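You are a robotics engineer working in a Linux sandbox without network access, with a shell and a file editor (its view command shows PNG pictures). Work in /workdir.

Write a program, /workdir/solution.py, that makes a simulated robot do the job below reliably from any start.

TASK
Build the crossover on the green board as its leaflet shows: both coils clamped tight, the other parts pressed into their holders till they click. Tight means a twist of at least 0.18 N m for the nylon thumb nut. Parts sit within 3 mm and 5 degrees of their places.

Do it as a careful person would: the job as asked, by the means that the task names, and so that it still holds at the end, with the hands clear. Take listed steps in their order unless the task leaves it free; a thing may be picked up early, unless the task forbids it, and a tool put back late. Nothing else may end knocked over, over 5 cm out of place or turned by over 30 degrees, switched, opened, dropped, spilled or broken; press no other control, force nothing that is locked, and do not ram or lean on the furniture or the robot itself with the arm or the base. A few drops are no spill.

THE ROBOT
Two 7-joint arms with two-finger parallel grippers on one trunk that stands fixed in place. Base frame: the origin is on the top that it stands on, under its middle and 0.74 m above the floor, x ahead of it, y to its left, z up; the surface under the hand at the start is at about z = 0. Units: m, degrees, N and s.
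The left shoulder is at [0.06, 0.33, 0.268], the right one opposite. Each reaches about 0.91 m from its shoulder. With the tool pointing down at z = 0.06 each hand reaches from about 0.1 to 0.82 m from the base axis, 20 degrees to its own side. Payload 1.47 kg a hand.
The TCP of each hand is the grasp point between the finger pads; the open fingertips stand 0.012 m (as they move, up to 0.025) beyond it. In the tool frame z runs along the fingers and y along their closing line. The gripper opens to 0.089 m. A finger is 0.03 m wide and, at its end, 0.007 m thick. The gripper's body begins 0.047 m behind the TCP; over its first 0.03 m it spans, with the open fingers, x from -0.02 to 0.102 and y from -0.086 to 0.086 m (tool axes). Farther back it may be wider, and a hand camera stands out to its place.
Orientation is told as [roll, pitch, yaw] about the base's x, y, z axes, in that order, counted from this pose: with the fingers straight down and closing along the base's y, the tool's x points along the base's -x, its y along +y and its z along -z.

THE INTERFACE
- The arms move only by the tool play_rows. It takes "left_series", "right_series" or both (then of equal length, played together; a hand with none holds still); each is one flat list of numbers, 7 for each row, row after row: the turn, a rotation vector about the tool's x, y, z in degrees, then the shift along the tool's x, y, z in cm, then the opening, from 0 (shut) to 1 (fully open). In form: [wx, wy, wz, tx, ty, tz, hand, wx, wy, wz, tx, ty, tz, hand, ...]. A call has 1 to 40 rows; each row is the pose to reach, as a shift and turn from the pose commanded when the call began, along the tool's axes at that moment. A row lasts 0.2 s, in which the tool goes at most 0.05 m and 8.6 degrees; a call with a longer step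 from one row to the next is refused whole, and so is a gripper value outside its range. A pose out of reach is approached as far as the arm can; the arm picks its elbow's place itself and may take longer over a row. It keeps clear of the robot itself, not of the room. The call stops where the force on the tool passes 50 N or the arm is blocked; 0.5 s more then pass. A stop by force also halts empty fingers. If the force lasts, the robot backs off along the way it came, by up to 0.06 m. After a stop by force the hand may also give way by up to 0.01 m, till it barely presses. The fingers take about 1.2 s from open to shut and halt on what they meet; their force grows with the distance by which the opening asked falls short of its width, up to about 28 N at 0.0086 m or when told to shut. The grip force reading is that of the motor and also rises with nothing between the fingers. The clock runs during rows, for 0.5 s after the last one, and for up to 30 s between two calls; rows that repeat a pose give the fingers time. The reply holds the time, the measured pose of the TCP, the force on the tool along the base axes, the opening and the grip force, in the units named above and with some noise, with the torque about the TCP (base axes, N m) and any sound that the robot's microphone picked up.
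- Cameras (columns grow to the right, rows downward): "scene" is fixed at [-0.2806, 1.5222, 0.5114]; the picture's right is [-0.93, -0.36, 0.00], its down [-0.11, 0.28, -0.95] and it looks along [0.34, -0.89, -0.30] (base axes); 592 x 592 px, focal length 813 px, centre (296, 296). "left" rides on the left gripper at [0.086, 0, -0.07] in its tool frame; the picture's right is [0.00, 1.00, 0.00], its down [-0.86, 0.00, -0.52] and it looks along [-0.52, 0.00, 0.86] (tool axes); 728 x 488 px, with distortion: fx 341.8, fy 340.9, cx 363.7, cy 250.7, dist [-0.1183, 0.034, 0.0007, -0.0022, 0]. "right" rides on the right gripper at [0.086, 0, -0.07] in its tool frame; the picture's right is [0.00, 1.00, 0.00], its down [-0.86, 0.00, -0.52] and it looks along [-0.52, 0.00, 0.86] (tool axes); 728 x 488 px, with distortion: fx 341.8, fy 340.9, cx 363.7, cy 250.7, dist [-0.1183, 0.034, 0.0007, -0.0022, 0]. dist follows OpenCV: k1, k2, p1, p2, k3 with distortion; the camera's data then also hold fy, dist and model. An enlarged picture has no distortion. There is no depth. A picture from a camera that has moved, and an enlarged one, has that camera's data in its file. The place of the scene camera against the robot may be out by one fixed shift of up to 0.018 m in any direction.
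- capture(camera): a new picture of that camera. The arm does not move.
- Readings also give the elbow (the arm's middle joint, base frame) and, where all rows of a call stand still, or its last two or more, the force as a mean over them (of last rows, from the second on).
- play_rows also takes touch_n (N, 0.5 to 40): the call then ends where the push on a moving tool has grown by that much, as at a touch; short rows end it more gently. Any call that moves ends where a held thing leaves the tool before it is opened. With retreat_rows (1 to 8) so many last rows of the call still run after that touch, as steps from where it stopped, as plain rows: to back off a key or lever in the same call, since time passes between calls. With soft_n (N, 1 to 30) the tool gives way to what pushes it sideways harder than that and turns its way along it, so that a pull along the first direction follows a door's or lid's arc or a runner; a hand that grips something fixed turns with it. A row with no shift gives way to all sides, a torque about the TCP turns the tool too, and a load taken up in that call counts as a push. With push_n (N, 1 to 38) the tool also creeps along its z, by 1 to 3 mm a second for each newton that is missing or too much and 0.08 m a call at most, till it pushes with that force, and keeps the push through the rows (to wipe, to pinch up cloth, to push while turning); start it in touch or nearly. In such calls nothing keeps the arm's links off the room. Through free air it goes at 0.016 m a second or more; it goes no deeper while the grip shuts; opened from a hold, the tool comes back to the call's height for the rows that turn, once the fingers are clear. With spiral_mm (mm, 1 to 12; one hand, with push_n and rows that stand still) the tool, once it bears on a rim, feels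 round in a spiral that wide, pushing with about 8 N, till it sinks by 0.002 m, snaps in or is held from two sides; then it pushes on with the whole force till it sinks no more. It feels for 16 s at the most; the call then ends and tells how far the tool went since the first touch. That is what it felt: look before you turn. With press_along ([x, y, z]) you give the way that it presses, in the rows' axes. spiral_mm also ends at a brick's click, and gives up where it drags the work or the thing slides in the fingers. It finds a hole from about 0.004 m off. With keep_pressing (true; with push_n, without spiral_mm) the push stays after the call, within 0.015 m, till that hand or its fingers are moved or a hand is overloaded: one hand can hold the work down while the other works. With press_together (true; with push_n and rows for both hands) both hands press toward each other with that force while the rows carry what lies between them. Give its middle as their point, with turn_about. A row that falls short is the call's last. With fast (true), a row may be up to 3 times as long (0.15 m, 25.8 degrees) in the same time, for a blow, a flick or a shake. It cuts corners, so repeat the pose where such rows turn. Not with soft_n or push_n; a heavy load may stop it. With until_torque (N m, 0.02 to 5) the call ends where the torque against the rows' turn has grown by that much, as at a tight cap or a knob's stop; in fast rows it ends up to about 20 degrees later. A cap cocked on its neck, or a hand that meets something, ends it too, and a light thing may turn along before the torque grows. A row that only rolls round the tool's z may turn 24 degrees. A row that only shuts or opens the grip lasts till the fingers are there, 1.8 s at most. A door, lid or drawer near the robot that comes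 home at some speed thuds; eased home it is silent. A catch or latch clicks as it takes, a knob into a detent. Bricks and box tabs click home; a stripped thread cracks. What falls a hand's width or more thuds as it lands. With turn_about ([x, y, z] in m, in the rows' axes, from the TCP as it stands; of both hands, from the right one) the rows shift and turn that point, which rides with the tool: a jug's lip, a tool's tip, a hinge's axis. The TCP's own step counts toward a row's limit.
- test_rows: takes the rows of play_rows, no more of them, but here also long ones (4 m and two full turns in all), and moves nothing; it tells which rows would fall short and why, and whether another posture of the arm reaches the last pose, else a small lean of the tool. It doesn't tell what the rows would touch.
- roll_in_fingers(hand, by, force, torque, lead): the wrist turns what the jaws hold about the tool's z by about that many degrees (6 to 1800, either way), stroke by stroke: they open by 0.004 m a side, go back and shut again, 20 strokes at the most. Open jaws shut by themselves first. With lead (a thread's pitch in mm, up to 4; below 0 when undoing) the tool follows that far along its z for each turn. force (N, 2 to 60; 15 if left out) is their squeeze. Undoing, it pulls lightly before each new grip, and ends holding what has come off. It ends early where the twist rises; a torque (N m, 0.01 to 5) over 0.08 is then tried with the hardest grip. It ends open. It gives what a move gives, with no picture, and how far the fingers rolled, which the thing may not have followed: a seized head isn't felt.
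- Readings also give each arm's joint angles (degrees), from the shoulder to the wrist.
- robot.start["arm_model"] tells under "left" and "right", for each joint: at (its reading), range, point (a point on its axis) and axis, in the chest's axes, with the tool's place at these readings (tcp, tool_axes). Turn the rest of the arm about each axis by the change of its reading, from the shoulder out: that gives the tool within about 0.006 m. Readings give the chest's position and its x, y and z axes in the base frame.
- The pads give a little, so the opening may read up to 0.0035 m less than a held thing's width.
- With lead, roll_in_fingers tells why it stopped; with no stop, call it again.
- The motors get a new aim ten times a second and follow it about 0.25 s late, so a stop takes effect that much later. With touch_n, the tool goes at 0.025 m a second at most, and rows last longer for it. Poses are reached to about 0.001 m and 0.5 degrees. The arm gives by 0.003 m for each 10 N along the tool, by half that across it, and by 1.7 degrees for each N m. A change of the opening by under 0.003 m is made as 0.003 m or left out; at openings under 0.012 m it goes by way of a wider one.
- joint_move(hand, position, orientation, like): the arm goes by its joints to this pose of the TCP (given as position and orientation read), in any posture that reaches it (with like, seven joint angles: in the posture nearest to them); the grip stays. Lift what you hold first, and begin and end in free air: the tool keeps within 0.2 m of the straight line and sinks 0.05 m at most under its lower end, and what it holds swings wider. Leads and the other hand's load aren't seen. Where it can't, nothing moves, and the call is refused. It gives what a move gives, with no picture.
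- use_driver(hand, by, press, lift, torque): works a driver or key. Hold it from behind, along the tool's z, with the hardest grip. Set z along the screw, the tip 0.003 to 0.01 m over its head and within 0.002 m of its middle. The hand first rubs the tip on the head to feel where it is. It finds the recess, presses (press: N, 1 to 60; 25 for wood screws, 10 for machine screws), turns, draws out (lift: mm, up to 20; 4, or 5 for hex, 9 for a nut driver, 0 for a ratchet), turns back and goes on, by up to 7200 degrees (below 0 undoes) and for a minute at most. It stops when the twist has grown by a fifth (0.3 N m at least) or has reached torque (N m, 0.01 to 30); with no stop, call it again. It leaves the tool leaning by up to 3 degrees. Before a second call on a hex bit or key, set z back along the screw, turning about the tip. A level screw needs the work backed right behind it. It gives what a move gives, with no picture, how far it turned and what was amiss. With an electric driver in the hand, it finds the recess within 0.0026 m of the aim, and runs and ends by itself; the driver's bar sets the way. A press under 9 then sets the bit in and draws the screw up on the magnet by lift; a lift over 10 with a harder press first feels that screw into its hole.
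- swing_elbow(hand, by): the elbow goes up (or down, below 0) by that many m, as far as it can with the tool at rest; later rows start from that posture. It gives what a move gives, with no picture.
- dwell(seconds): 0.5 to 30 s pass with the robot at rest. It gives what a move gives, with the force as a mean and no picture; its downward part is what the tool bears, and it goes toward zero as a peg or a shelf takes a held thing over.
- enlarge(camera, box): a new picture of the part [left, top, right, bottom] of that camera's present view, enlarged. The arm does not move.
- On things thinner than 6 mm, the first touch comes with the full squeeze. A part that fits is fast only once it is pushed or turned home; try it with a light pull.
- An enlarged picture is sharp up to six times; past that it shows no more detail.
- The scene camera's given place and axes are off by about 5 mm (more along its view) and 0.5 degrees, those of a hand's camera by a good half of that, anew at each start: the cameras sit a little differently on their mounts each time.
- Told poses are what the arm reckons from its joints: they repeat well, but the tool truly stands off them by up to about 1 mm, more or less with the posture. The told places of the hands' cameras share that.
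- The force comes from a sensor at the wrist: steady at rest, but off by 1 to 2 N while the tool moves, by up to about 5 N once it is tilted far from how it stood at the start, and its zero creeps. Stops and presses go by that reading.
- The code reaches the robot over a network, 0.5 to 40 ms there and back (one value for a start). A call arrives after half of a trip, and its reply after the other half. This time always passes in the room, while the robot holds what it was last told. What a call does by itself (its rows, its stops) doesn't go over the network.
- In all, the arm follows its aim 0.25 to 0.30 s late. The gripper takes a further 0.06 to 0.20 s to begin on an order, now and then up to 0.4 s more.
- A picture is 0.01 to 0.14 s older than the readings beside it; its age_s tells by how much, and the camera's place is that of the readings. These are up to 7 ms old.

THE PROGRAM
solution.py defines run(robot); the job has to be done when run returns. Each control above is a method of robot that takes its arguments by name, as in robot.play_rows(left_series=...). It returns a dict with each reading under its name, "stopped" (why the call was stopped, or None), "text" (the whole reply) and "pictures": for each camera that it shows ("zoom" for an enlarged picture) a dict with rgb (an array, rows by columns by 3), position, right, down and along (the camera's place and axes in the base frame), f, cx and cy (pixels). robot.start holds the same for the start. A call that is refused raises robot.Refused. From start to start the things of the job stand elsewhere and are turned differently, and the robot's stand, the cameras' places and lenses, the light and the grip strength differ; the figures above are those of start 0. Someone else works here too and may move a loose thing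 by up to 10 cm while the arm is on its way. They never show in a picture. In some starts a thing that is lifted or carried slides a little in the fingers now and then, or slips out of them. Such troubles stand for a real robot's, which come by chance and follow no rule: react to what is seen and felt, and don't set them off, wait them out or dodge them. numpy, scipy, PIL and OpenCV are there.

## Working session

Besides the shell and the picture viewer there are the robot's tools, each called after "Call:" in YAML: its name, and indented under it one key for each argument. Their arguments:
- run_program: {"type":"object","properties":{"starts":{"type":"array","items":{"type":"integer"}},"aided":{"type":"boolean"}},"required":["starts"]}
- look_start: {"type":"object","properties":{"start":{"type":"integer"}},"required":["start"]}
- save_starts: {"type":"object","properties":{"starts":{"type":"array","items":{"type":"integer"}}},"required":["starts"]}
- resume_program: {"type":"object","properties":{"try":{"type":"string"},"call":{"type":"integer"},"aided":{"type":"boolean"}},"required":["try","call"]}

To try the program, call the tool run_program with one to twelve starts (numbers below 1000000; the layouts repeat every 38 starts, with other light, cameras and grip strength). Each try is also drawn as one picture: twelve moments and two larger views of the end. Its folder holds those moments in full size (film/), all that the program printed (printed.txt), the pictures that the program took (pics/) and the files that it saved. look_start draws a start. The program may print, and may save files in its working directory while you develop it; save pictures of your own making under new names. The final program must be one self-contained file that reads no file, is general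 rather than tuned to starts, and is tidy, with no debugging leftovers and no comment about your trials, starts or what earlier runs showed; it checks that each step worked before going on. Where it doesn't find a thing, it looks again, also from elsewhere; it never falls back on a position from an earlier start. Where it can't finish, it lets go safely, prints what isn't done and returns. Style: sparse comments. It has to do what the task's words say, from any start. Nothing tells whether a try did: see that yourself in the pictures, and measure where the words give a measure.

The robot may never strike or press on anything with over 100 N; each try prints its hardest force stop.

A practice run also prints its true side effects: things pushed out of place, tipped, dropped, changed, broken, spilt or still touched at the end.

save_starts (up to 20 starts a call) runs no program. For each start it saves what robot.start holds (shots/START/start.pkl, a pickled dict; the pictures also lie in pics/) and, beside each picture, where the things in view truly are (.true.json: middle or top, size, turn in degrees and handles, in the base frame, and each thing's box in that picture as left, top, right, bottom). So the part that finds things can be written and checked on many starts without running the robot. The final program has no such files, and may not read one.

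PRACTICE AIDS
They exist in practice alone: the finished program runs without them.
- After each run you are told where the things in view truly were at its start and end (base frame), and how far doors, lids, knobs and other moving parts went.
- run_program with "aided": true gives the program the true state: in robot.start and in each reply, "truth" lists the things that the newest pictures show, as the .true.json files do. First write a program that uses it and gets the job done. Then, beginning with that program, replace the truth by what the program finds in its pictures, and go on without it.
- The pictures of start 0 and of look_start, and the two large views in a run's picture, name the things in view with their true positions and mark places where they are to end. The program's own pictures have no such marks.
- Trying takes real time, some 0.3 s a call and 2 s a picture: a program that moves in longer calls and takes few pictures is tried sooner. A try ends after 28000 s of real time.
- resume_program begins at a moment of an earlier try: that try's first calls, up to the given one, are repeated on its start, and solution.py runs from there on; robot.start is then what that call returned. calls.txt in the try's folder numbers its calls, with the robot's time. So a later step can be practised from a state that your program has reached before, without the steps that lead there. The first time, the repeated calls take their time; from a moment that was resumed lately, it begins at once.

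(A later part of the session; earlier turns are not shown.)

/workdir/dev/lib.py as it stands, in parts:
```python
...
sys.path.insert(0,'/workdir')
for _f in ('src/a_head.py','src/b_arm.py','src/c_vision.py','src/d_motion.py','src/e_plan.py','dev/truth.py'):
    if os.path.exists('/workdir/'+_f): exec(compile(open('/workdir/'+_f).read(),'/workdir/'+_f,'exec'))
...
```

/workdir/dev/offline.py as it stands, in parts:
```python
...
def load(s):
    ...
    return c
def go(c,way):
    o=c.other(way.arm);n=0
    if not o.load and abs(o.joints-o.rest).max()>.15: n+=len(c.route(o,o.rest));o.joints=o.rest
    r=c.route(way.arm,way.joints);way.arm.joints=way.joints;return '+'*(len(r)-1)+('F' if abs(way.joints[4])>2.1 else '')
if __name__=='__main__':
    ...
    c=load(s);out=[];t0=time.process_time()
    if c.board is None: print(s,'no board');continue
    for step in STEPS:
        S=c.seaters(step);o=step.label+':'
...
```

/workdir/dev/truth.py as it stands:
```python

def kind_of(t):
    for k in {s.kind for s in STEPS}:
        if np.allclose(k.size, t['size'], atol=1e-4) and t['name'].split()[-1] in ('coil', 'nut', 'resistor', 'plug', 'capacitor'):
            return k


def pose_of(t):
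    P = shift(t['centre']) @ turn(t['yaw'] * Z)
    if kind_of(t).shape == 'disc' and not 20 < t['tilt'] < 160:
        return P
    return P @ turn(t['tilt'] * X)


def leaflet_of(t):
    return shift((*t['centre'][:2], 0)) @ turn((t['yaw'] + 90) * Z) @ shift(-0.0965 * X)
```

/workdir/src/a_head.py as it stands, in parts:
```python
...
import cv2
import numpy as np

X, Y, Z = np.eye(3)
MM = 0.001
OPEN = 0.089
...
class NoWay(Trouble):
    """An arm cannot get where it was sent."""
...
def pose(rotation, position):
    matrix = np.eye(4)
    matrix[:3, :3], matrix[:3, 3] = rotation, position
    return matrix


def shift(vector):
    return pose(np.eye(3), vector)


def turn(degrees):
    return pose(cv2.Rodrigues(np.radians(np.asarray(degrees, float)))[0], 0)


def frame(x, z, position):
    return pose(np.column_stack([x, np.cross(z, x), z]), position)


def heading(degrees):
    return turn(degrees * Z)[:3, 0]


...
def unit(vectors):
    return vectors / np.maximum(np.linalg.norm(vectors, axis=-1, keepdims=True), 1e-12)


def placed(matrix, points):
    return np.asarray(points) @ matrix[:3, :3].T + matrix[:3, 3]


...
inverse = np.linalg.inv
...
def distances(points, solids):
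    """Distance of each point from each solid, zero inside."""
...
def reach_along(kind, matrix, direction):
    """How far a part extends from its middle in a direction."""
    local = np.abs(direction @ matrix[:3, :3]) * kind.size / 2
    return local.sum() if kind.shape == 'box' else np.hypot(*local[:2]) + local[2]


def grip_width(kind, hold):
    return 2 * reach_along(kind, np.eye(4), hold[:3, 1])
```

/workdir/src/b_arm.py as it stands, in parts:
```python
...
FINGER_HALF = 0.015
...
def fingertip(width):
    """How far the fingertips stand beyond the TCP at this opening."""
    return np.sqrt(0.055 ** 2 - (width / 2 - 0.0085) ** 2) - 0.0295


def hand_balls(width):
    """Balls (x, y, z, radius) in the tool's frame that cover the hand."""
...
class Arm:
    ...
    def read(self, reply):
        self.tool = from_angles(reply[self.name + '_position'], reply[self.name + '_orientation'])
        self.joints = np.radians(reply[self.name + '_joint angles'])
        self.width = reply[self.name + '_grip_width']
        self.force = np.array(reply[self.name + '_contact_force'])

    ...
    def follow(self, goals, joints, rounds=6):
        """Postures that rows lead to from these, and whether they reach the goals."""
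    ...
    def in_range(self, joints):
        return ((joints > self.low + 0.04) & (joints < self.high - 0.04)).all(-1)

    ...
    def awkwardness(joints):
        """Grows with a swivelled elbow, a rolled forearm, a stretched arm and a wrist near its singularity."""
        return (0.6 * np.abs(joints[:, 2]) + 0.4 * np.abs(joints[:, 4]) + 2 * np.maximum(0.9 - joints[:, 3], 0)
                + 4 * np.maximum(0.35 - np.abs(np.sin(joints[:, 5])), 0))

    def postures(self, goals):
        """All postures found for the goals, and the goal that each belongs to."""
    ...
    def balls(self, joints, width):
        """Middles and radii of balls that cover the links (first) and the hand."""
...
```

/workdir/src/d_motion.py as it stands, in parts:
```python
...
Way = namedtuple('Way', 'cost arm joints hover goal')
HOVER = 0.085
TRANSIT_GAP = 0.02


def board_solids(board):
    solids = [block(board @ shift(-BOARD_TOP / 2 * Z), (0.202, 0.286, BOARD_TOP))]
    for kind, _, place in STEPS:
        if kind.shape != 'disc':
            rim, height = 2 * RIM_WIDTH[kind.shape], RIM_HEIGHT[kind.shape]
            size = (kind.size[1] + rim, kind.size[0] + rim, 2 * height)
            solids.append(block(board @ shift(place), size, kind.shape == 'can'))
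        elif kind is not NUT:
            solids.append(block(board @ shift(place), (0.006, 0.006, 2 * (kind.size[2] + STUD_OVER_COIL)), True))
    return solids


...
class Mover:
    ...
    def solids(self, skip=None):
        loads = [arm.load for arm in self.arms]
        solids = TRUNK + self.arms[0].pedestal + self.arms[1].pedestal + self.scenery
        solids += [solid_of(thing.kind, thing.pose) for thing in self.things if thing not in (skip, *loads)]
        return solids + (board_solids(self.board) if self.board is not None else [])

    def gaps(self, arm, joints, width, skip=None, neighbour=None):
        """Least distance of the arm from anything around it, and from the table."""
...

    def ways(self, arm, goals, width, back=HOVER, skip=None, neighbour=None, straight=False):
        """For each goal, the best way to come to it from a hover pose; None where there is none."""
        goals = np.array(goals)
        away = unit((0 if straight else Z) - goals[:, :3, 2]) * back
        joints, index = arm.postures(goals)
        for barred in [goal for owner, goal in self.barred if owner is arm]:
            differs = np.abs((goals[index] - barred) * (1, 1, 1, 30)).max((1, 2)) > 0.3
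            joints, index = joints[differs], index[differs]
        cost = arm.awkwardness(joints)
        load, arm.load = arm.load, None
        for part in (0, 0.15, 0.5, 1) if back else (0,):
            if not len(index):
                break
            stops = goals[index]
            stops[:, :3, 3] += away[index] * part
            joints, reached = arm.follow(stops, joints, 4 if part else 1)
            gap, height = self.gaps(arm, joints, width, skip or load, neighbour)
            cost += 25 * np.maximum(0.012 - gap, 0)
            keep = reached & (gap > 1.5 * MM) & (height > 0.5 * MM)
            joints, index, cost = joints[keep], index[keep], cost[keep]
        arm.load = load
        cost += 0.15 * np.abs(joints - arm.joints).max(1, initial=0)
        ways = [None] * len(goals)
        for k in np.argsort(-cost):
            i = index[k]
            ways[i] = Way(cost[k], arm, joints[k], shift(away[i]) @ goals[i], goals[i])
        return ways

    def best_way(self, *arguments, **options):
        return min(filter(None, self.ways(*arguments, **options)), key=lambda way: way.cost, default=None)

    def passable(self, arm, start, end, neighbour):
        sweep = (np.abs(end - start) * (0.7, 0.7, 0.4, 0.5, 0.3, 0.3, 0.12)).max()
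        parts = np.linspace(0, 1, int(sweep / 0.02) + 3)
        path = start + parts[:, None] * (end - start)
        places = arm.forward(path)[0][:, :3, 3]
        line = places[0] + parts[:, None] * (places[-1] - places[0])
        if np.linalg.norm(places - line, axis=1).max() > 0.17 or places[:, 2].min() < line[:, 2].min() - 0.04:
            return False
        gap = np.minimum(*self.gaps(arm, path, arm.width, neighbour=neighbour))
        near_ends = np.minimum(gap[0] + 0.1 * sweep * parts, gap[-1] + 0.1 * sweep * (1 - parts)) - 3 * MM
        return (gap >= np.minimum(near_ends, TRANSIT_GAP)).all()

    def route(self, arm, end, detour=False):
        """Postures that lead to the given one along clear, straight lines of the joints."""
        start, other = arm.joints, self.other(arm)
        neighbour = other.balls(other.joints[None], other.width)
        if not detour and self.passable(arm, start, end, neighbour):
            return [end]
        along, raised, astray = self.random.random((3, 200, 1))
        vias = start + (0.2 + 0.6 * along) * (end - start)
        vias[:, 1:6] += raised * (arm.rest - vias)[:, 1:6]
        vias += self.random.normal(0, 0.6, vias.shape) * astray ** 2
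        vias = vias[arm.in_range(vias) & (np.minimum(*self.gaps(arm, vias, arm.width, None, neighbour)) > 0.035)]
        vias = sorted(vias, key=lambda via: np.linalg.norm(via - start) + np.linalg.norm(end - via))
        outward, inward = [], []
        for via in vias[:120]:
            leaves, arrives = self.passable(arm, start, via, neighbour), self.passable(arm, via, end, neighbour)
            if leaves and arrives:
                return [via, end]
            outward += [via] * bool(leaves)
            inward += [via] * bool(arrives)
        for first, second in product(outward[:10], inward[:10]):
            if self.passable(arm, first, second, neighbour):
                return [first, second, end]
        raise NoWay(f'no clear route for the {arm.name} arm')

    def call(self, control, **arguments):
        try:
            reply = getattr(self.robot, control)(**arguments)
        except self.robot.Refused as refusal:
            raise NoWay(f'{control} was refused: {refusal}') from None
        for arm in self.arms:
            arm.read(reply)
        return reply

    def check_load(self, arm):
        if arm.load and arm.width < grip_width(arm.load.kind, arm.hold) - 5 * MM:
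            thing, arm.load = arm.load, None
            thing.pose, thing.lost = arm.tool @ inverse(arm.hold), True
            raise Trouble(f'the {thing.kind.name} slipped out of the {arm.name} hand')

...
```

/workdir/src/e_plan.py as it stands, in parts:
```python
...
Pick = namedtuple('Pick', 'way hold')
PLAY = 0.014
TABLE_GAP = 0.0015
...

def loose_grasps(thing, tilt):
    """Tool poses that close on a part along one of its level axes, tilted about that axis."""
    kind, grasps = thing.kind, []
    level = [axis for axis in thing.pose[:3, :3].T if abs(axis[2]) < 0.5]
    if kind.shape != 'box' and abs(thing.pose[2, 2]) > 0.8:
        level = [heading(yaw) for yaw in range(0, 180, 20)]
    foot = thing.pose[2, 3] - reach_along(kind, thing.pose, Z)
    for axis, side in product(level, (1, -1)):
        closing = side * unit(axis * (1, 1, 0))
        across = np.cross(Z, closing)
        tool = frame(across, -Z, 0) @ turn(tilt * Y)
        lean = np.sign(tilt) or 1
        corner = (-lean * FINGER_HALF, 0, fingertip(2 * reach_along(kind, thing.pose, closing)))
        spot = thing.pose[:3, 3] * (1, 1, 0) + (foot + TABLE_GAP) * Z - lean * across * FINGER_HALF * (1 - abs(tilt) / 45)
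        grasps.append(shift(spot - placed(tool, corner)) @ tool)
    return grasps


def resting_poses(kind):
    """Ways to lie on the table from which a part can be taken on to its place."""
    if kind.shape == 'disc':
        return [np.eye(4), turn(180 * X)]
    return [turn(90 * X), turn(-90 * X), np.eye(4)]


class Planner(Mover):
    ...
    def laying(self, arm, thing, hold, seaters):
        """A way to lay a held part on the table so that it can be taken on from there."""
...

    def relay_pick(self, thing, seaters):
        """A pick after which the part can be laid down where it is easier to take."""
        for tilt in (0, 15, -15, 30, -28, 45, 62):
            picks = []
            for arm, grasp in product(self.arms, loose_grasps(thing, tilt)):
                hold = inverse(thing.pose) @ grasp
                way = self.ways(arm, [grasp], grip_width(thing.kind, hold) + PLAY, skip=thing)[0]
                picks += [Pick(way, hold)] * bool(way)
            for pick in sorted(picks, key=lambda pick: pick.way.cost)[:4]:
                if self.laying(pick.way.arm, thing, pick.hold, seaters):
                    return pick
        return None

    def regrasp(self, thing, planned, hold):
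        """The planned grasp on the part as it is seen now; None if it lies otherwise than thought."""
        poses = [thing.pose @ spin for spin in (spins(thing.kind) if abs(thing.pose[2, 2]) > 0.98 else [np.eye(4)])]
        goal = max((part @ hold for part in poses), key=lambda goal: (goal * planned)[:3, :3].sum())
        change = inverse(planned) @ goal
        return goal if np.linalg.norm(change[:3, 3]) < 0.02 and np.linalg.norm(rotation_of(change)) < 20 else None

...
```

View /workdir/view/a.jpg

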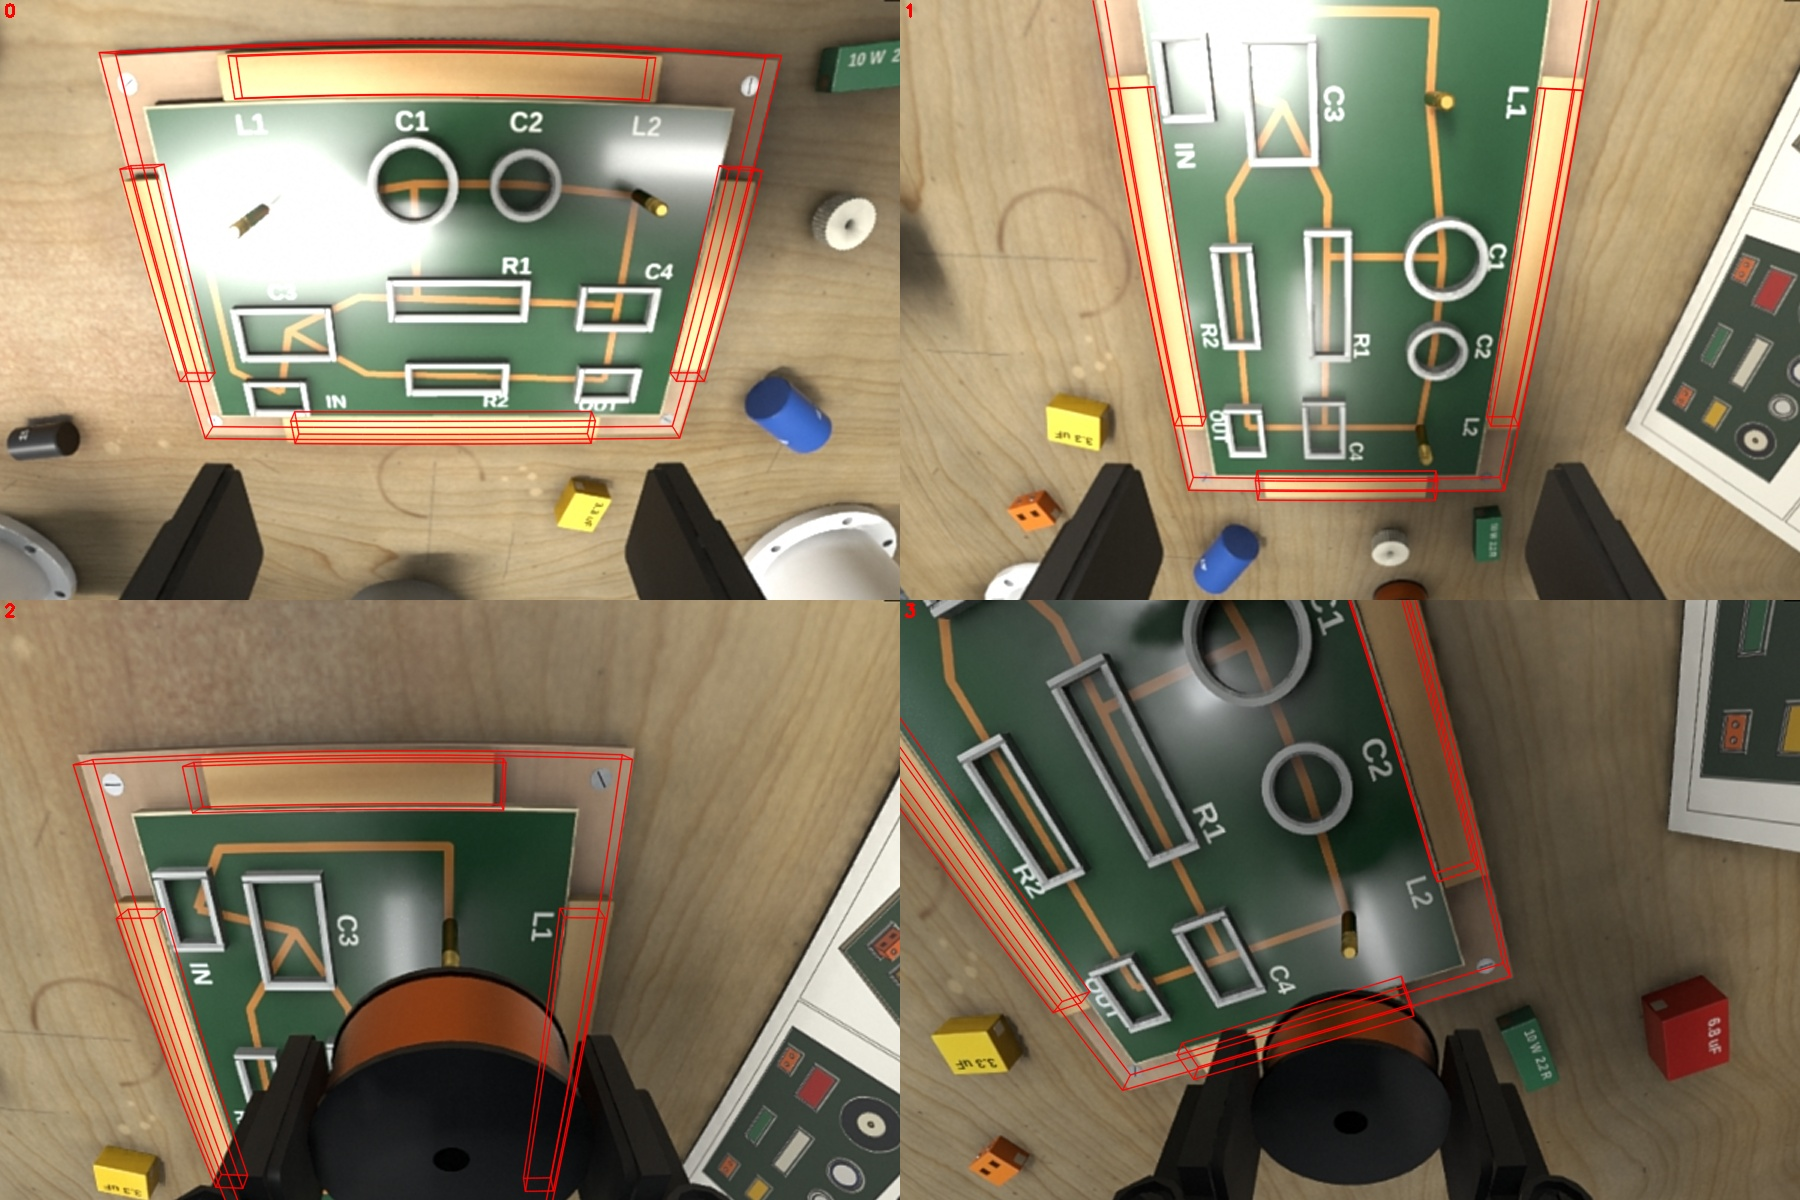

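```bash
cd /workdir && sed -i 's/(0.202, 0.286, BOARD_TOP)/(0.201, 0.291, BOARD_TOP)/' src/d_motion.py && cat > /tmp/o.py <<'E'
sys=__import__('sys');sys.path.insert(0,'/workdir/dev');from offline import *
for s,xy in((3,(.414,-.242)),(4,(.419,-.013)),(4,(.175,-.098)),(5,(.424,-.185)),(7,(.421,-.199)),(8,(.421,-.058)),(13,(.179,-.121)),(14,(.179,-.082)),(16,(.418,.009)),(16,(.242,.184)),(30,(.368,-.253))):
    c=load(s);t=min(c.things,key=lambda t:np.linalg.norm(t.pose[:2,3]-xy))
    S=c.solids(t);pts=placed(t.pose,np.array(list(product(*[np.linspace(-1,1,7)]*3)))*t.kind.size/2)
    if t.kind.shape!='box':loc=placed(inverse(t.pose),pts);pts=pts[np.hypot(loc[:,0],loc[:,1])<=t.kind.size[0]/2+1e-6]
    d=distances(pts,S).min(0);k=np.argsort(d)[:3]
    print(s,t.kind.name,t.pose[:2,3]-c.board[:2,3],'xaxis %.0f'%np.degrees(np.arctan2(t.pose[1,0],t.pose[0,0])),[(round(float(d[i])*1000),S[i].half.round(3).tolist()) for i in k])
E
python3 /tmp/o.py
```

```text
3 plug [ 0.114 -0.012] xaxis 92 [(2, [0.1, 0.146, 0.01]), (39, [0.019, 0.019, 0.008]), (43, [0.015, 0.015, 0.008])]
4 thumb nut [0.119 0.017] xaxis -167 [(6, [0.1, 0.146, 0.01]), (34, [0.008, 0.215, 0.155]), (41, [0.019, 0.019, 0.008])]
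4 blue capacitor [-0.125 -0.068] xaxis -30 [(0, [0.1, 0.146, 0.01]), (38, [0.01, 0.016, 0.006]), (44, [0.01, 0.026, 0.006])]
5 blue capacitor [ 0.124 -0.055] xaxis -15 [(3, [0.1, 0.146, 0.01]), (40, [0.008, 0.215, 0.155]), (40, [0.013, 0.007, 0.011])]
7 red capacitor [ 0.121 -0.019] xaxis 75 [(0, [0.1, 0.146, 0.01]), (39, [0.015, 0.015, 0.008]), (46, [0.019, 0.019, 0.008])]
8 plug [0.121 0.072] xaxis 153 [(4, [0.1, 0.146, 0.01]), (54, [0.008, 0.215, 0.155]), (57, [0.013, 0.007, 0.011])]
13 black capacitor [-0.121  0.009] xaxis -57 [(0, [0.1, 0.146, 0.01]), (39, [0.01, 0.026, 0.006]), (47, [0.015, 0.015, 0.023])]
14 blue capacitor [-0.121  0.048] xaxis 166 [(0, [0.1, 0.146, 0.01]), (27, [0.01, 0.016, 0.006]), (39, [0.013, 0.013, 0.008])]
16 plug [ 0.118 -0.011] xaxis -58 [(1, [0.1, 0.146, 0.01]), (40, [0.019, 0.019, 0.008]), (48, [0.015, 0.015, 0.008])]
16 black capacitor [-0.058  0.164] xaxis 54 [(0, [0.1, 0.146, 0.01]), (40, [0.01, 0.016, 0.006]), (43, [0.014, 0.024, 0.006])]
30 plug [ 0.118 -0.073] xaxis -144 [(1, [0.1, 0.146, 0.01]), (51, [0.015, 0.015, 0.008]), (54, [0.008, 0.215, 0.155])]
```

```bash
cd /workdir && python3 - <<'E'
p='src/a_head.py';s=open(p).read()
s=s.replace("import numpy as np\n","import numpy as np\nfrom scipy.sparse.csgraph import dijkstra\n")
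open(p,'w').write(s)
p='src/d_motion.py';s=open(p).read()
i=s.index("    def ways(");j=s.index("    def best_way(")
s=s[:i]+'''    def hand_gaps(self, goals, width, skip):
        hand = hand_balls(width)
        middles = hand[:, :3] @ goals[:, :3, :3].transpose(0, 2, 1) + goals[:, None, :3, 3]
        return (distances(middles, self.solids(skip)).min(2) - hand[:, 3]).min(1)

    def ways(self, arm, goals, width, back=HOVER, skip=None, neighbour=None, straight=False):
        """For each goal, the best way to come to it from a hover pose; None where there is none."""
        goals, ways = np.array(goals), [None] * len(goals)
        away = unit((0 if straight else Z) - goals[:, :3, 2]) * back
        allowed = self.hand_gaps(goals, width, skip) > LEAST_GAP
        for barred in [goal for owner, goal in self.barred if owner is arm]:
            allowed &= np.abs((goals - barred) * (1, 1, 1, 60)).max((1, 2)) > 0.2
        if not allowed.any():
            return ways
        joints, index = arm.postures(goals[allowed])
        index, cost = np.flatnonzero(allowed)[index], arm.awkwardness(joints)
        load, arm.load = arm.load, None
        for part in (0, 0.15, 0.4, 0.65, 1) if back else (1,):
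            if not len(index):
                break
            stops = goals[index]
            stops[:, :3, 3] += away[index] * part
            joints, reached = arm.follow(stops, joints, 4 if part else 1)
            gap, height = self.gaps(arm, joints, width, skip or load, neighbour)
            cost += 20 * np.maximum(0.012 - gap, 0)
            for k in np.flatnonzero(keep := reached & (gap > LEAST_GAP) & (height > 0.5 * MM)) if part > 0.5 else ():
                i, total = index[k], cost[k] + 0.15 * np.abs(joints[k] - arm.joints).max() + 3 * (1 - part)
                if not ways[i] or total < ways[i].cost:
                    ways[i] = Way(total, arm, joints[k], stops[k], goals[i])
            joints, index, cost = joints[keep], index[keep], cost[keep]
        arm.load = load
        return ways

'''.replace('''            for k in np.flatnonzero(keep := reached & (gap > LEAST_GAP) & (height > 0.5 * MM)) if part > 0.5 else ():
''','''            keep = reached & (gap > LEAST_GAP) & (height > 0.5 * MM)
            for k in np.flatnonzero(keep & (part > 0.5)):
''')+s[j:]
s=s.replace("TRANSIT_GAP = 0.02\n","LEAST_GAP = 0.0015\nTRANSIT_GAP = 0.02\n")
i=s.index("    def route(");j=s.index("    def call(")
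s=s[:i]+'''    def waypoints(self, arm, start, end, neighbour):
        """Clear postures near both ends and between them."""
        along, raised, astray = self.random.random((3, 240, 1))
        vias = start + np.clip(1.6 * along - 0.3, 0, 1) * (end - start)
        vias[:, 1:6] += raised * (arm.rest - vias)[:, 1:6] * np.sin(np.pi * along)
        vias += self.random.normal(0, 0.5, vias.shape) * astray
        gap = np.minimum(*self.gaps(arm, vias, arm.width, None, neighbour))
        return vias[arm.in_range(vias) & (gap > 1.3 * TRANSIT_GAP) & (np.abs(np.sin(vias[:, 5])) > 0.2)][:90]

    def route(self, arm, end, detour):
        """Postures that lead to the given one along clear, straight lines of the joints."""
        other = self.other(arm)
        neighbour = other.balls(other.joints[None], other.width)
        if not detour and self.passable(arm, arm.joints, end, neighbour):
            return [end]
        nodes = np.vstack([arm.joints, end, self.waypoints(arm, arm.joints, end, neighbour)])
        lengths = np.linalg.norm((nodes - nodes[:, None]) * JOINT_SWEEP, axis=2) + 0.25
        lengths[0, 1] = lengths[1, 0] = 0
        clear = set()
        for _ in range(400):
            onward, path = dijkstra(lengths, indices=1, return_predecessors=True)[1], [0]
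            if onward[0] < 0:
                break
            while path[-1] != 1:
                path.append(onward[path[-1]])
            for a, b in sorted(set(zip(path, path[1:])) - clear, key=min):
                if not self.passable(arm, nodes[a], nodes[b], neighbour):
                    lengths[a, b] = lengths[b, a] = 0
                    break
                clear.add((a, b))
            else:
                return [*nodes[path[1:-1]], end]
        raise NoWay(f'no clear route for the {arm.name} arm')

'''+s[j:]
s=s.replace("(0.7, 0.7, 0.4, 0.5, 0.3, 0.3, 0.12)).max()","JOINT_SWEEP).max()").replace("TRANSIT_GAP = 0.02\n","TRANSIT_GAP = 0.02\nJOINT_SWEEP = (0.7, 0.7, 0.4, 0.5, 0.3, 0.3, 0.12)\n")
s=s.replace("if arm.load and arm.width < grip_width(arm.load.kind, arm.hold) - 5 * MM:","if arm.load and arm.width < min(arm.load.kind.size) / 2:")
open(p,'w').write(s)

p='src/e_plan.py';s=open(p).read()
i=s.index("def loose_grasps(");j=s.index("def resting_poses(")
s=s[:i]+'''def loose_grasp(thing, yaw, tilt, offset):
    """A tool pose that closes on a part in a level direction, tilted about it and set off to the side."""
    closing = heading(yaw)
    across = np.cross(Z, closing)
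    tool = frame(across, -Z, 0) @ turn(tilt * Y)
    lean = np.sign(tilt) or 1
    corner = (-lean * FINGER_HALF, 0, fingertip(2 * reach_along(thing.kind, thing.pose, closing)))
    foot = thing.pose[:3, 3] + (TABLE_GAP - reach_along(thing.kind, thing.pose, Z)) * Z
    return shift(foot + across * (offset - lean * FINGER_HALF * (1 - abs(tilt) / 45)) - placed(tool, corner)) @ tool


def loose_grasps(thing):
    """Grasps that only serve to move a part, the plainest first, each with how poor it is."""
    level = next(axis for axis in thing.pose[:3, :3].T if abs(axis[2]) < 0.6)
    square = np.degrees(np.arctan2(level[1], level[0]))
    stands_round = thing.kind.shape != 'box' and abs(thing.pose[2, 2]) > 0.8
    rated = []
    for yaw, tilt, offset in product(range(0, 360, 10), (0, 15, -15, 30, -28, 45, 62), (0, 0.005, -0.005, 0.009, -0.009)):
        skew = 0 if stands_round else abs((yaw + 45) % 90 - 45)
        if not (skew and tilt and offset):
            rated.append((skew / 12 + abs(tilt) / 25 + abs(offset) * 120, loose_grasp(thing, square + yaw, tilt, offset)))
    return sorted(rated, key=lambda pair: pair[0])


'''+s[j:]
i=s.index("    def relay_pick(");j=s.index("    def regrasp(")
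s=s[:i]+'''    def relay_pick(self, thing, seaters):
        """A pick after which the part can be laid down where it is easier to take."""
        picks, tried = [], 0
        for poor, grasp in loose_grasps(thing) + [(np.inf, None)]:
            while picks and picks[0].way.cost < poor + 0.8:
                pick, tried = picks.pop(0), tried + 1
                if self.laying(pick.way.arm, thing, pick.hold, seaters):
                    return pick
            if grasp is None or tried > 15:
                return None
            hold = inverse(thing.pose) @ grasp
            width = grip_width(thing.kind, hold) + PLAY
            ways = [self.ways(arm, [grasp], width, skip=thing)[0] for arm in self.arms if width < OPEN]
            picks += [Pick(way._replace(cost=way.cost + poor), hold) for way in ways if way]
            picks.sort(key=lambda pick: pick.way.cost)

'''+s[j:]
open(p,'w').write(s)
p='dev/offline.py';s=open(p).read()
s=s.replace("c.route(o,o.rest)","c.route(o,o.rest,False)").replace("r=c.route(way.arm,way.joints)","r=rt(c,way.arm,way.joints)").replace("def go(c","""def rt(c,a,q):
    for k in range(3):
        try: return c.route(a,q,k>0)
        except NoWay:
            if k==2: raise
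def go(c""")
s=s.replace("    if c.board is None: print(s,'no board');continue\n","    if c.board is None: print(s,'no board');continue\n")
open(p,'w').write(s)
E
export OMP_NUM_THREADS=1 OPENBLAS_NUM_THREADS=1 && (python3 dev/offline.py 0 3 4 5 7 8 > /tmp/a.txt 2>&1 & python3 dev/offline.py 13 14 16 19 20 24 30 > /tmp/b.txt 2>&1; wait); sort -n /tmp/a.txt /tmp/b.txt | cut -c1-260
```

```text
0 18s L1:ls L2:ls L1:ls L2:ls R1:l~0+rxs R2:rxs+F IN:NOSEAT OUT:rxs C3:l+~0++rxs+F C4:r+xs C1:l~15+lx+s C2:l~0lx+s
3 21s L1:ls L2:rs L1:rs L2:r~28+rs R1:rx+s R2:r+F~0+lxs IN:rx+s OUT:r~0lxs+F C3:r+~15+rxs C4:lxs C1:rx+s C2:lxs
4 22s L1:ls L2:ls L1:ls L2:r+~0rs R1:l~15r+x+s R2:r~15rx+s IN:rx+s OUT:l~15lx+s C3:r+Fx+s C4:l~15r+x+s C1:l~0r+x+s C2:r+x+s
5 17s L1:ls L2:rs L1:rs L2:l~15r+s R1:lxs R2:r+Fx+s IN:r~0rx+s OUT:l~0lxs C3:rx+s C4:lxs C1:r~0lxs C2:lxs
7 15s L1:r+s L2:r~15r+s L1:rs L2:rs R1:lx+s R2:rx+s IN:rx+s OUT:lxs+F C3:l+~0lxs C4:lxs C1:rx+s C2:lxs
8 14s L1:ls L2:r+Fs+ L1:r+Fs+ L2:l~15ls R1:r+x+s R2:rx+s IN:r~0+lxs OUT:r~0+lxs C3:rxs C4:lx+s C1:rx+s C2:lxs
13 21s L1:ls L2:rs L1:rs L2:rs R1:rx+s R2:r~15+rx+s IN:r+x+s OUT:r~0lxs C3:r~28+lxs C4:r+x+s C1:l~0+lxs C2:l+~0+lxs
14 20s L1:ls L2:ls L1:rs L2:l+~0+ls R1:l~0lxs R2:rx+s IN:r+x+s OUT:r~15lxs C3:r~28lxs C4:l~15lxs C1:l+~0lxs C2:lxs
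16 27s L1:ls+ L2:ls L1:ls L2:l~15+ls R1:l~28lx+s R2:l+x+s IN:l+~0rxs OUT:l~0rx+s C3:r~15rxs C4:r+~15+rxs C1:lx+s C2:l~0lx+s
19 19s L1:ls+ L2:ls L1:ls L2:r++Fs+ R1:lx+s R2:l+x+s IN:lx+s OUT:r+~15rxs C3:r+~15rxs C4:lx+s C1:r~0rxs C2:l~15rxs
20 16s L1:ls+ L2:ls L1:ls L2:ls R1:lx+s R2:r~0l+x+s IN:lx+s OUT:r+~28+l+x+s C3:l+x+s C4:missing C1:l+x+s C2:lx+s
24 22s L1:ls L2:l~15ls L1:ls L2:ls R1:l+Fx++s R2:l+x+s IN:r~0rxs+F OUT:l+x+s C3:l+~0lxs+ C4:l~15lx+s C1:l+Fx+s C2:l~15+rxs
30 23s L1:ls L2:rs L1:rs L2:missing R1:l~28+l+xs R2:r~0++lxs+F IN:l+~0++r+x+s OUT:l+~0lxs+F C3:r+~45+lxs C4:l+xs+F C1:r+x+s C2:l~0+r+x+s
```

```bash
cd /workdir && ls && wc -l src/* dev/*.py
```

```text
build.py
dev
last.sh
lg.sh
mk.py
mont.py
pics
probe.sh
runs
shots
solution.py
src
start0
tab.py
tab2.py
vd.py
view
vl.py
xb.sh
  168 src/a_head.py
  141 src/b_arm.py
  230 src/d_motion.py
  225 src/e_plan.py
  193 src/g_build.py
   80 dev/aided.py
   55 dev/base0.py
   25 dev/e1.py
   32 dev/e2.py
   36 dev/e3.py
   16 dev/e4.py
   28 dev/e5.py
   24 dev/e6.py
   11 dev/e7.py
   50 dev/fitboard.py
   28 dev/kin0.py
   35 dev/lib.py
   22 dev/log.py
   56 dev/offline.py
   25 dev/p1.py
   33 dev/p2.py
   34 dev/survey0.py
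   17 dev/truth.py
   20 dev/vis0.py
   39 dev/x0.py
 1623 total
```

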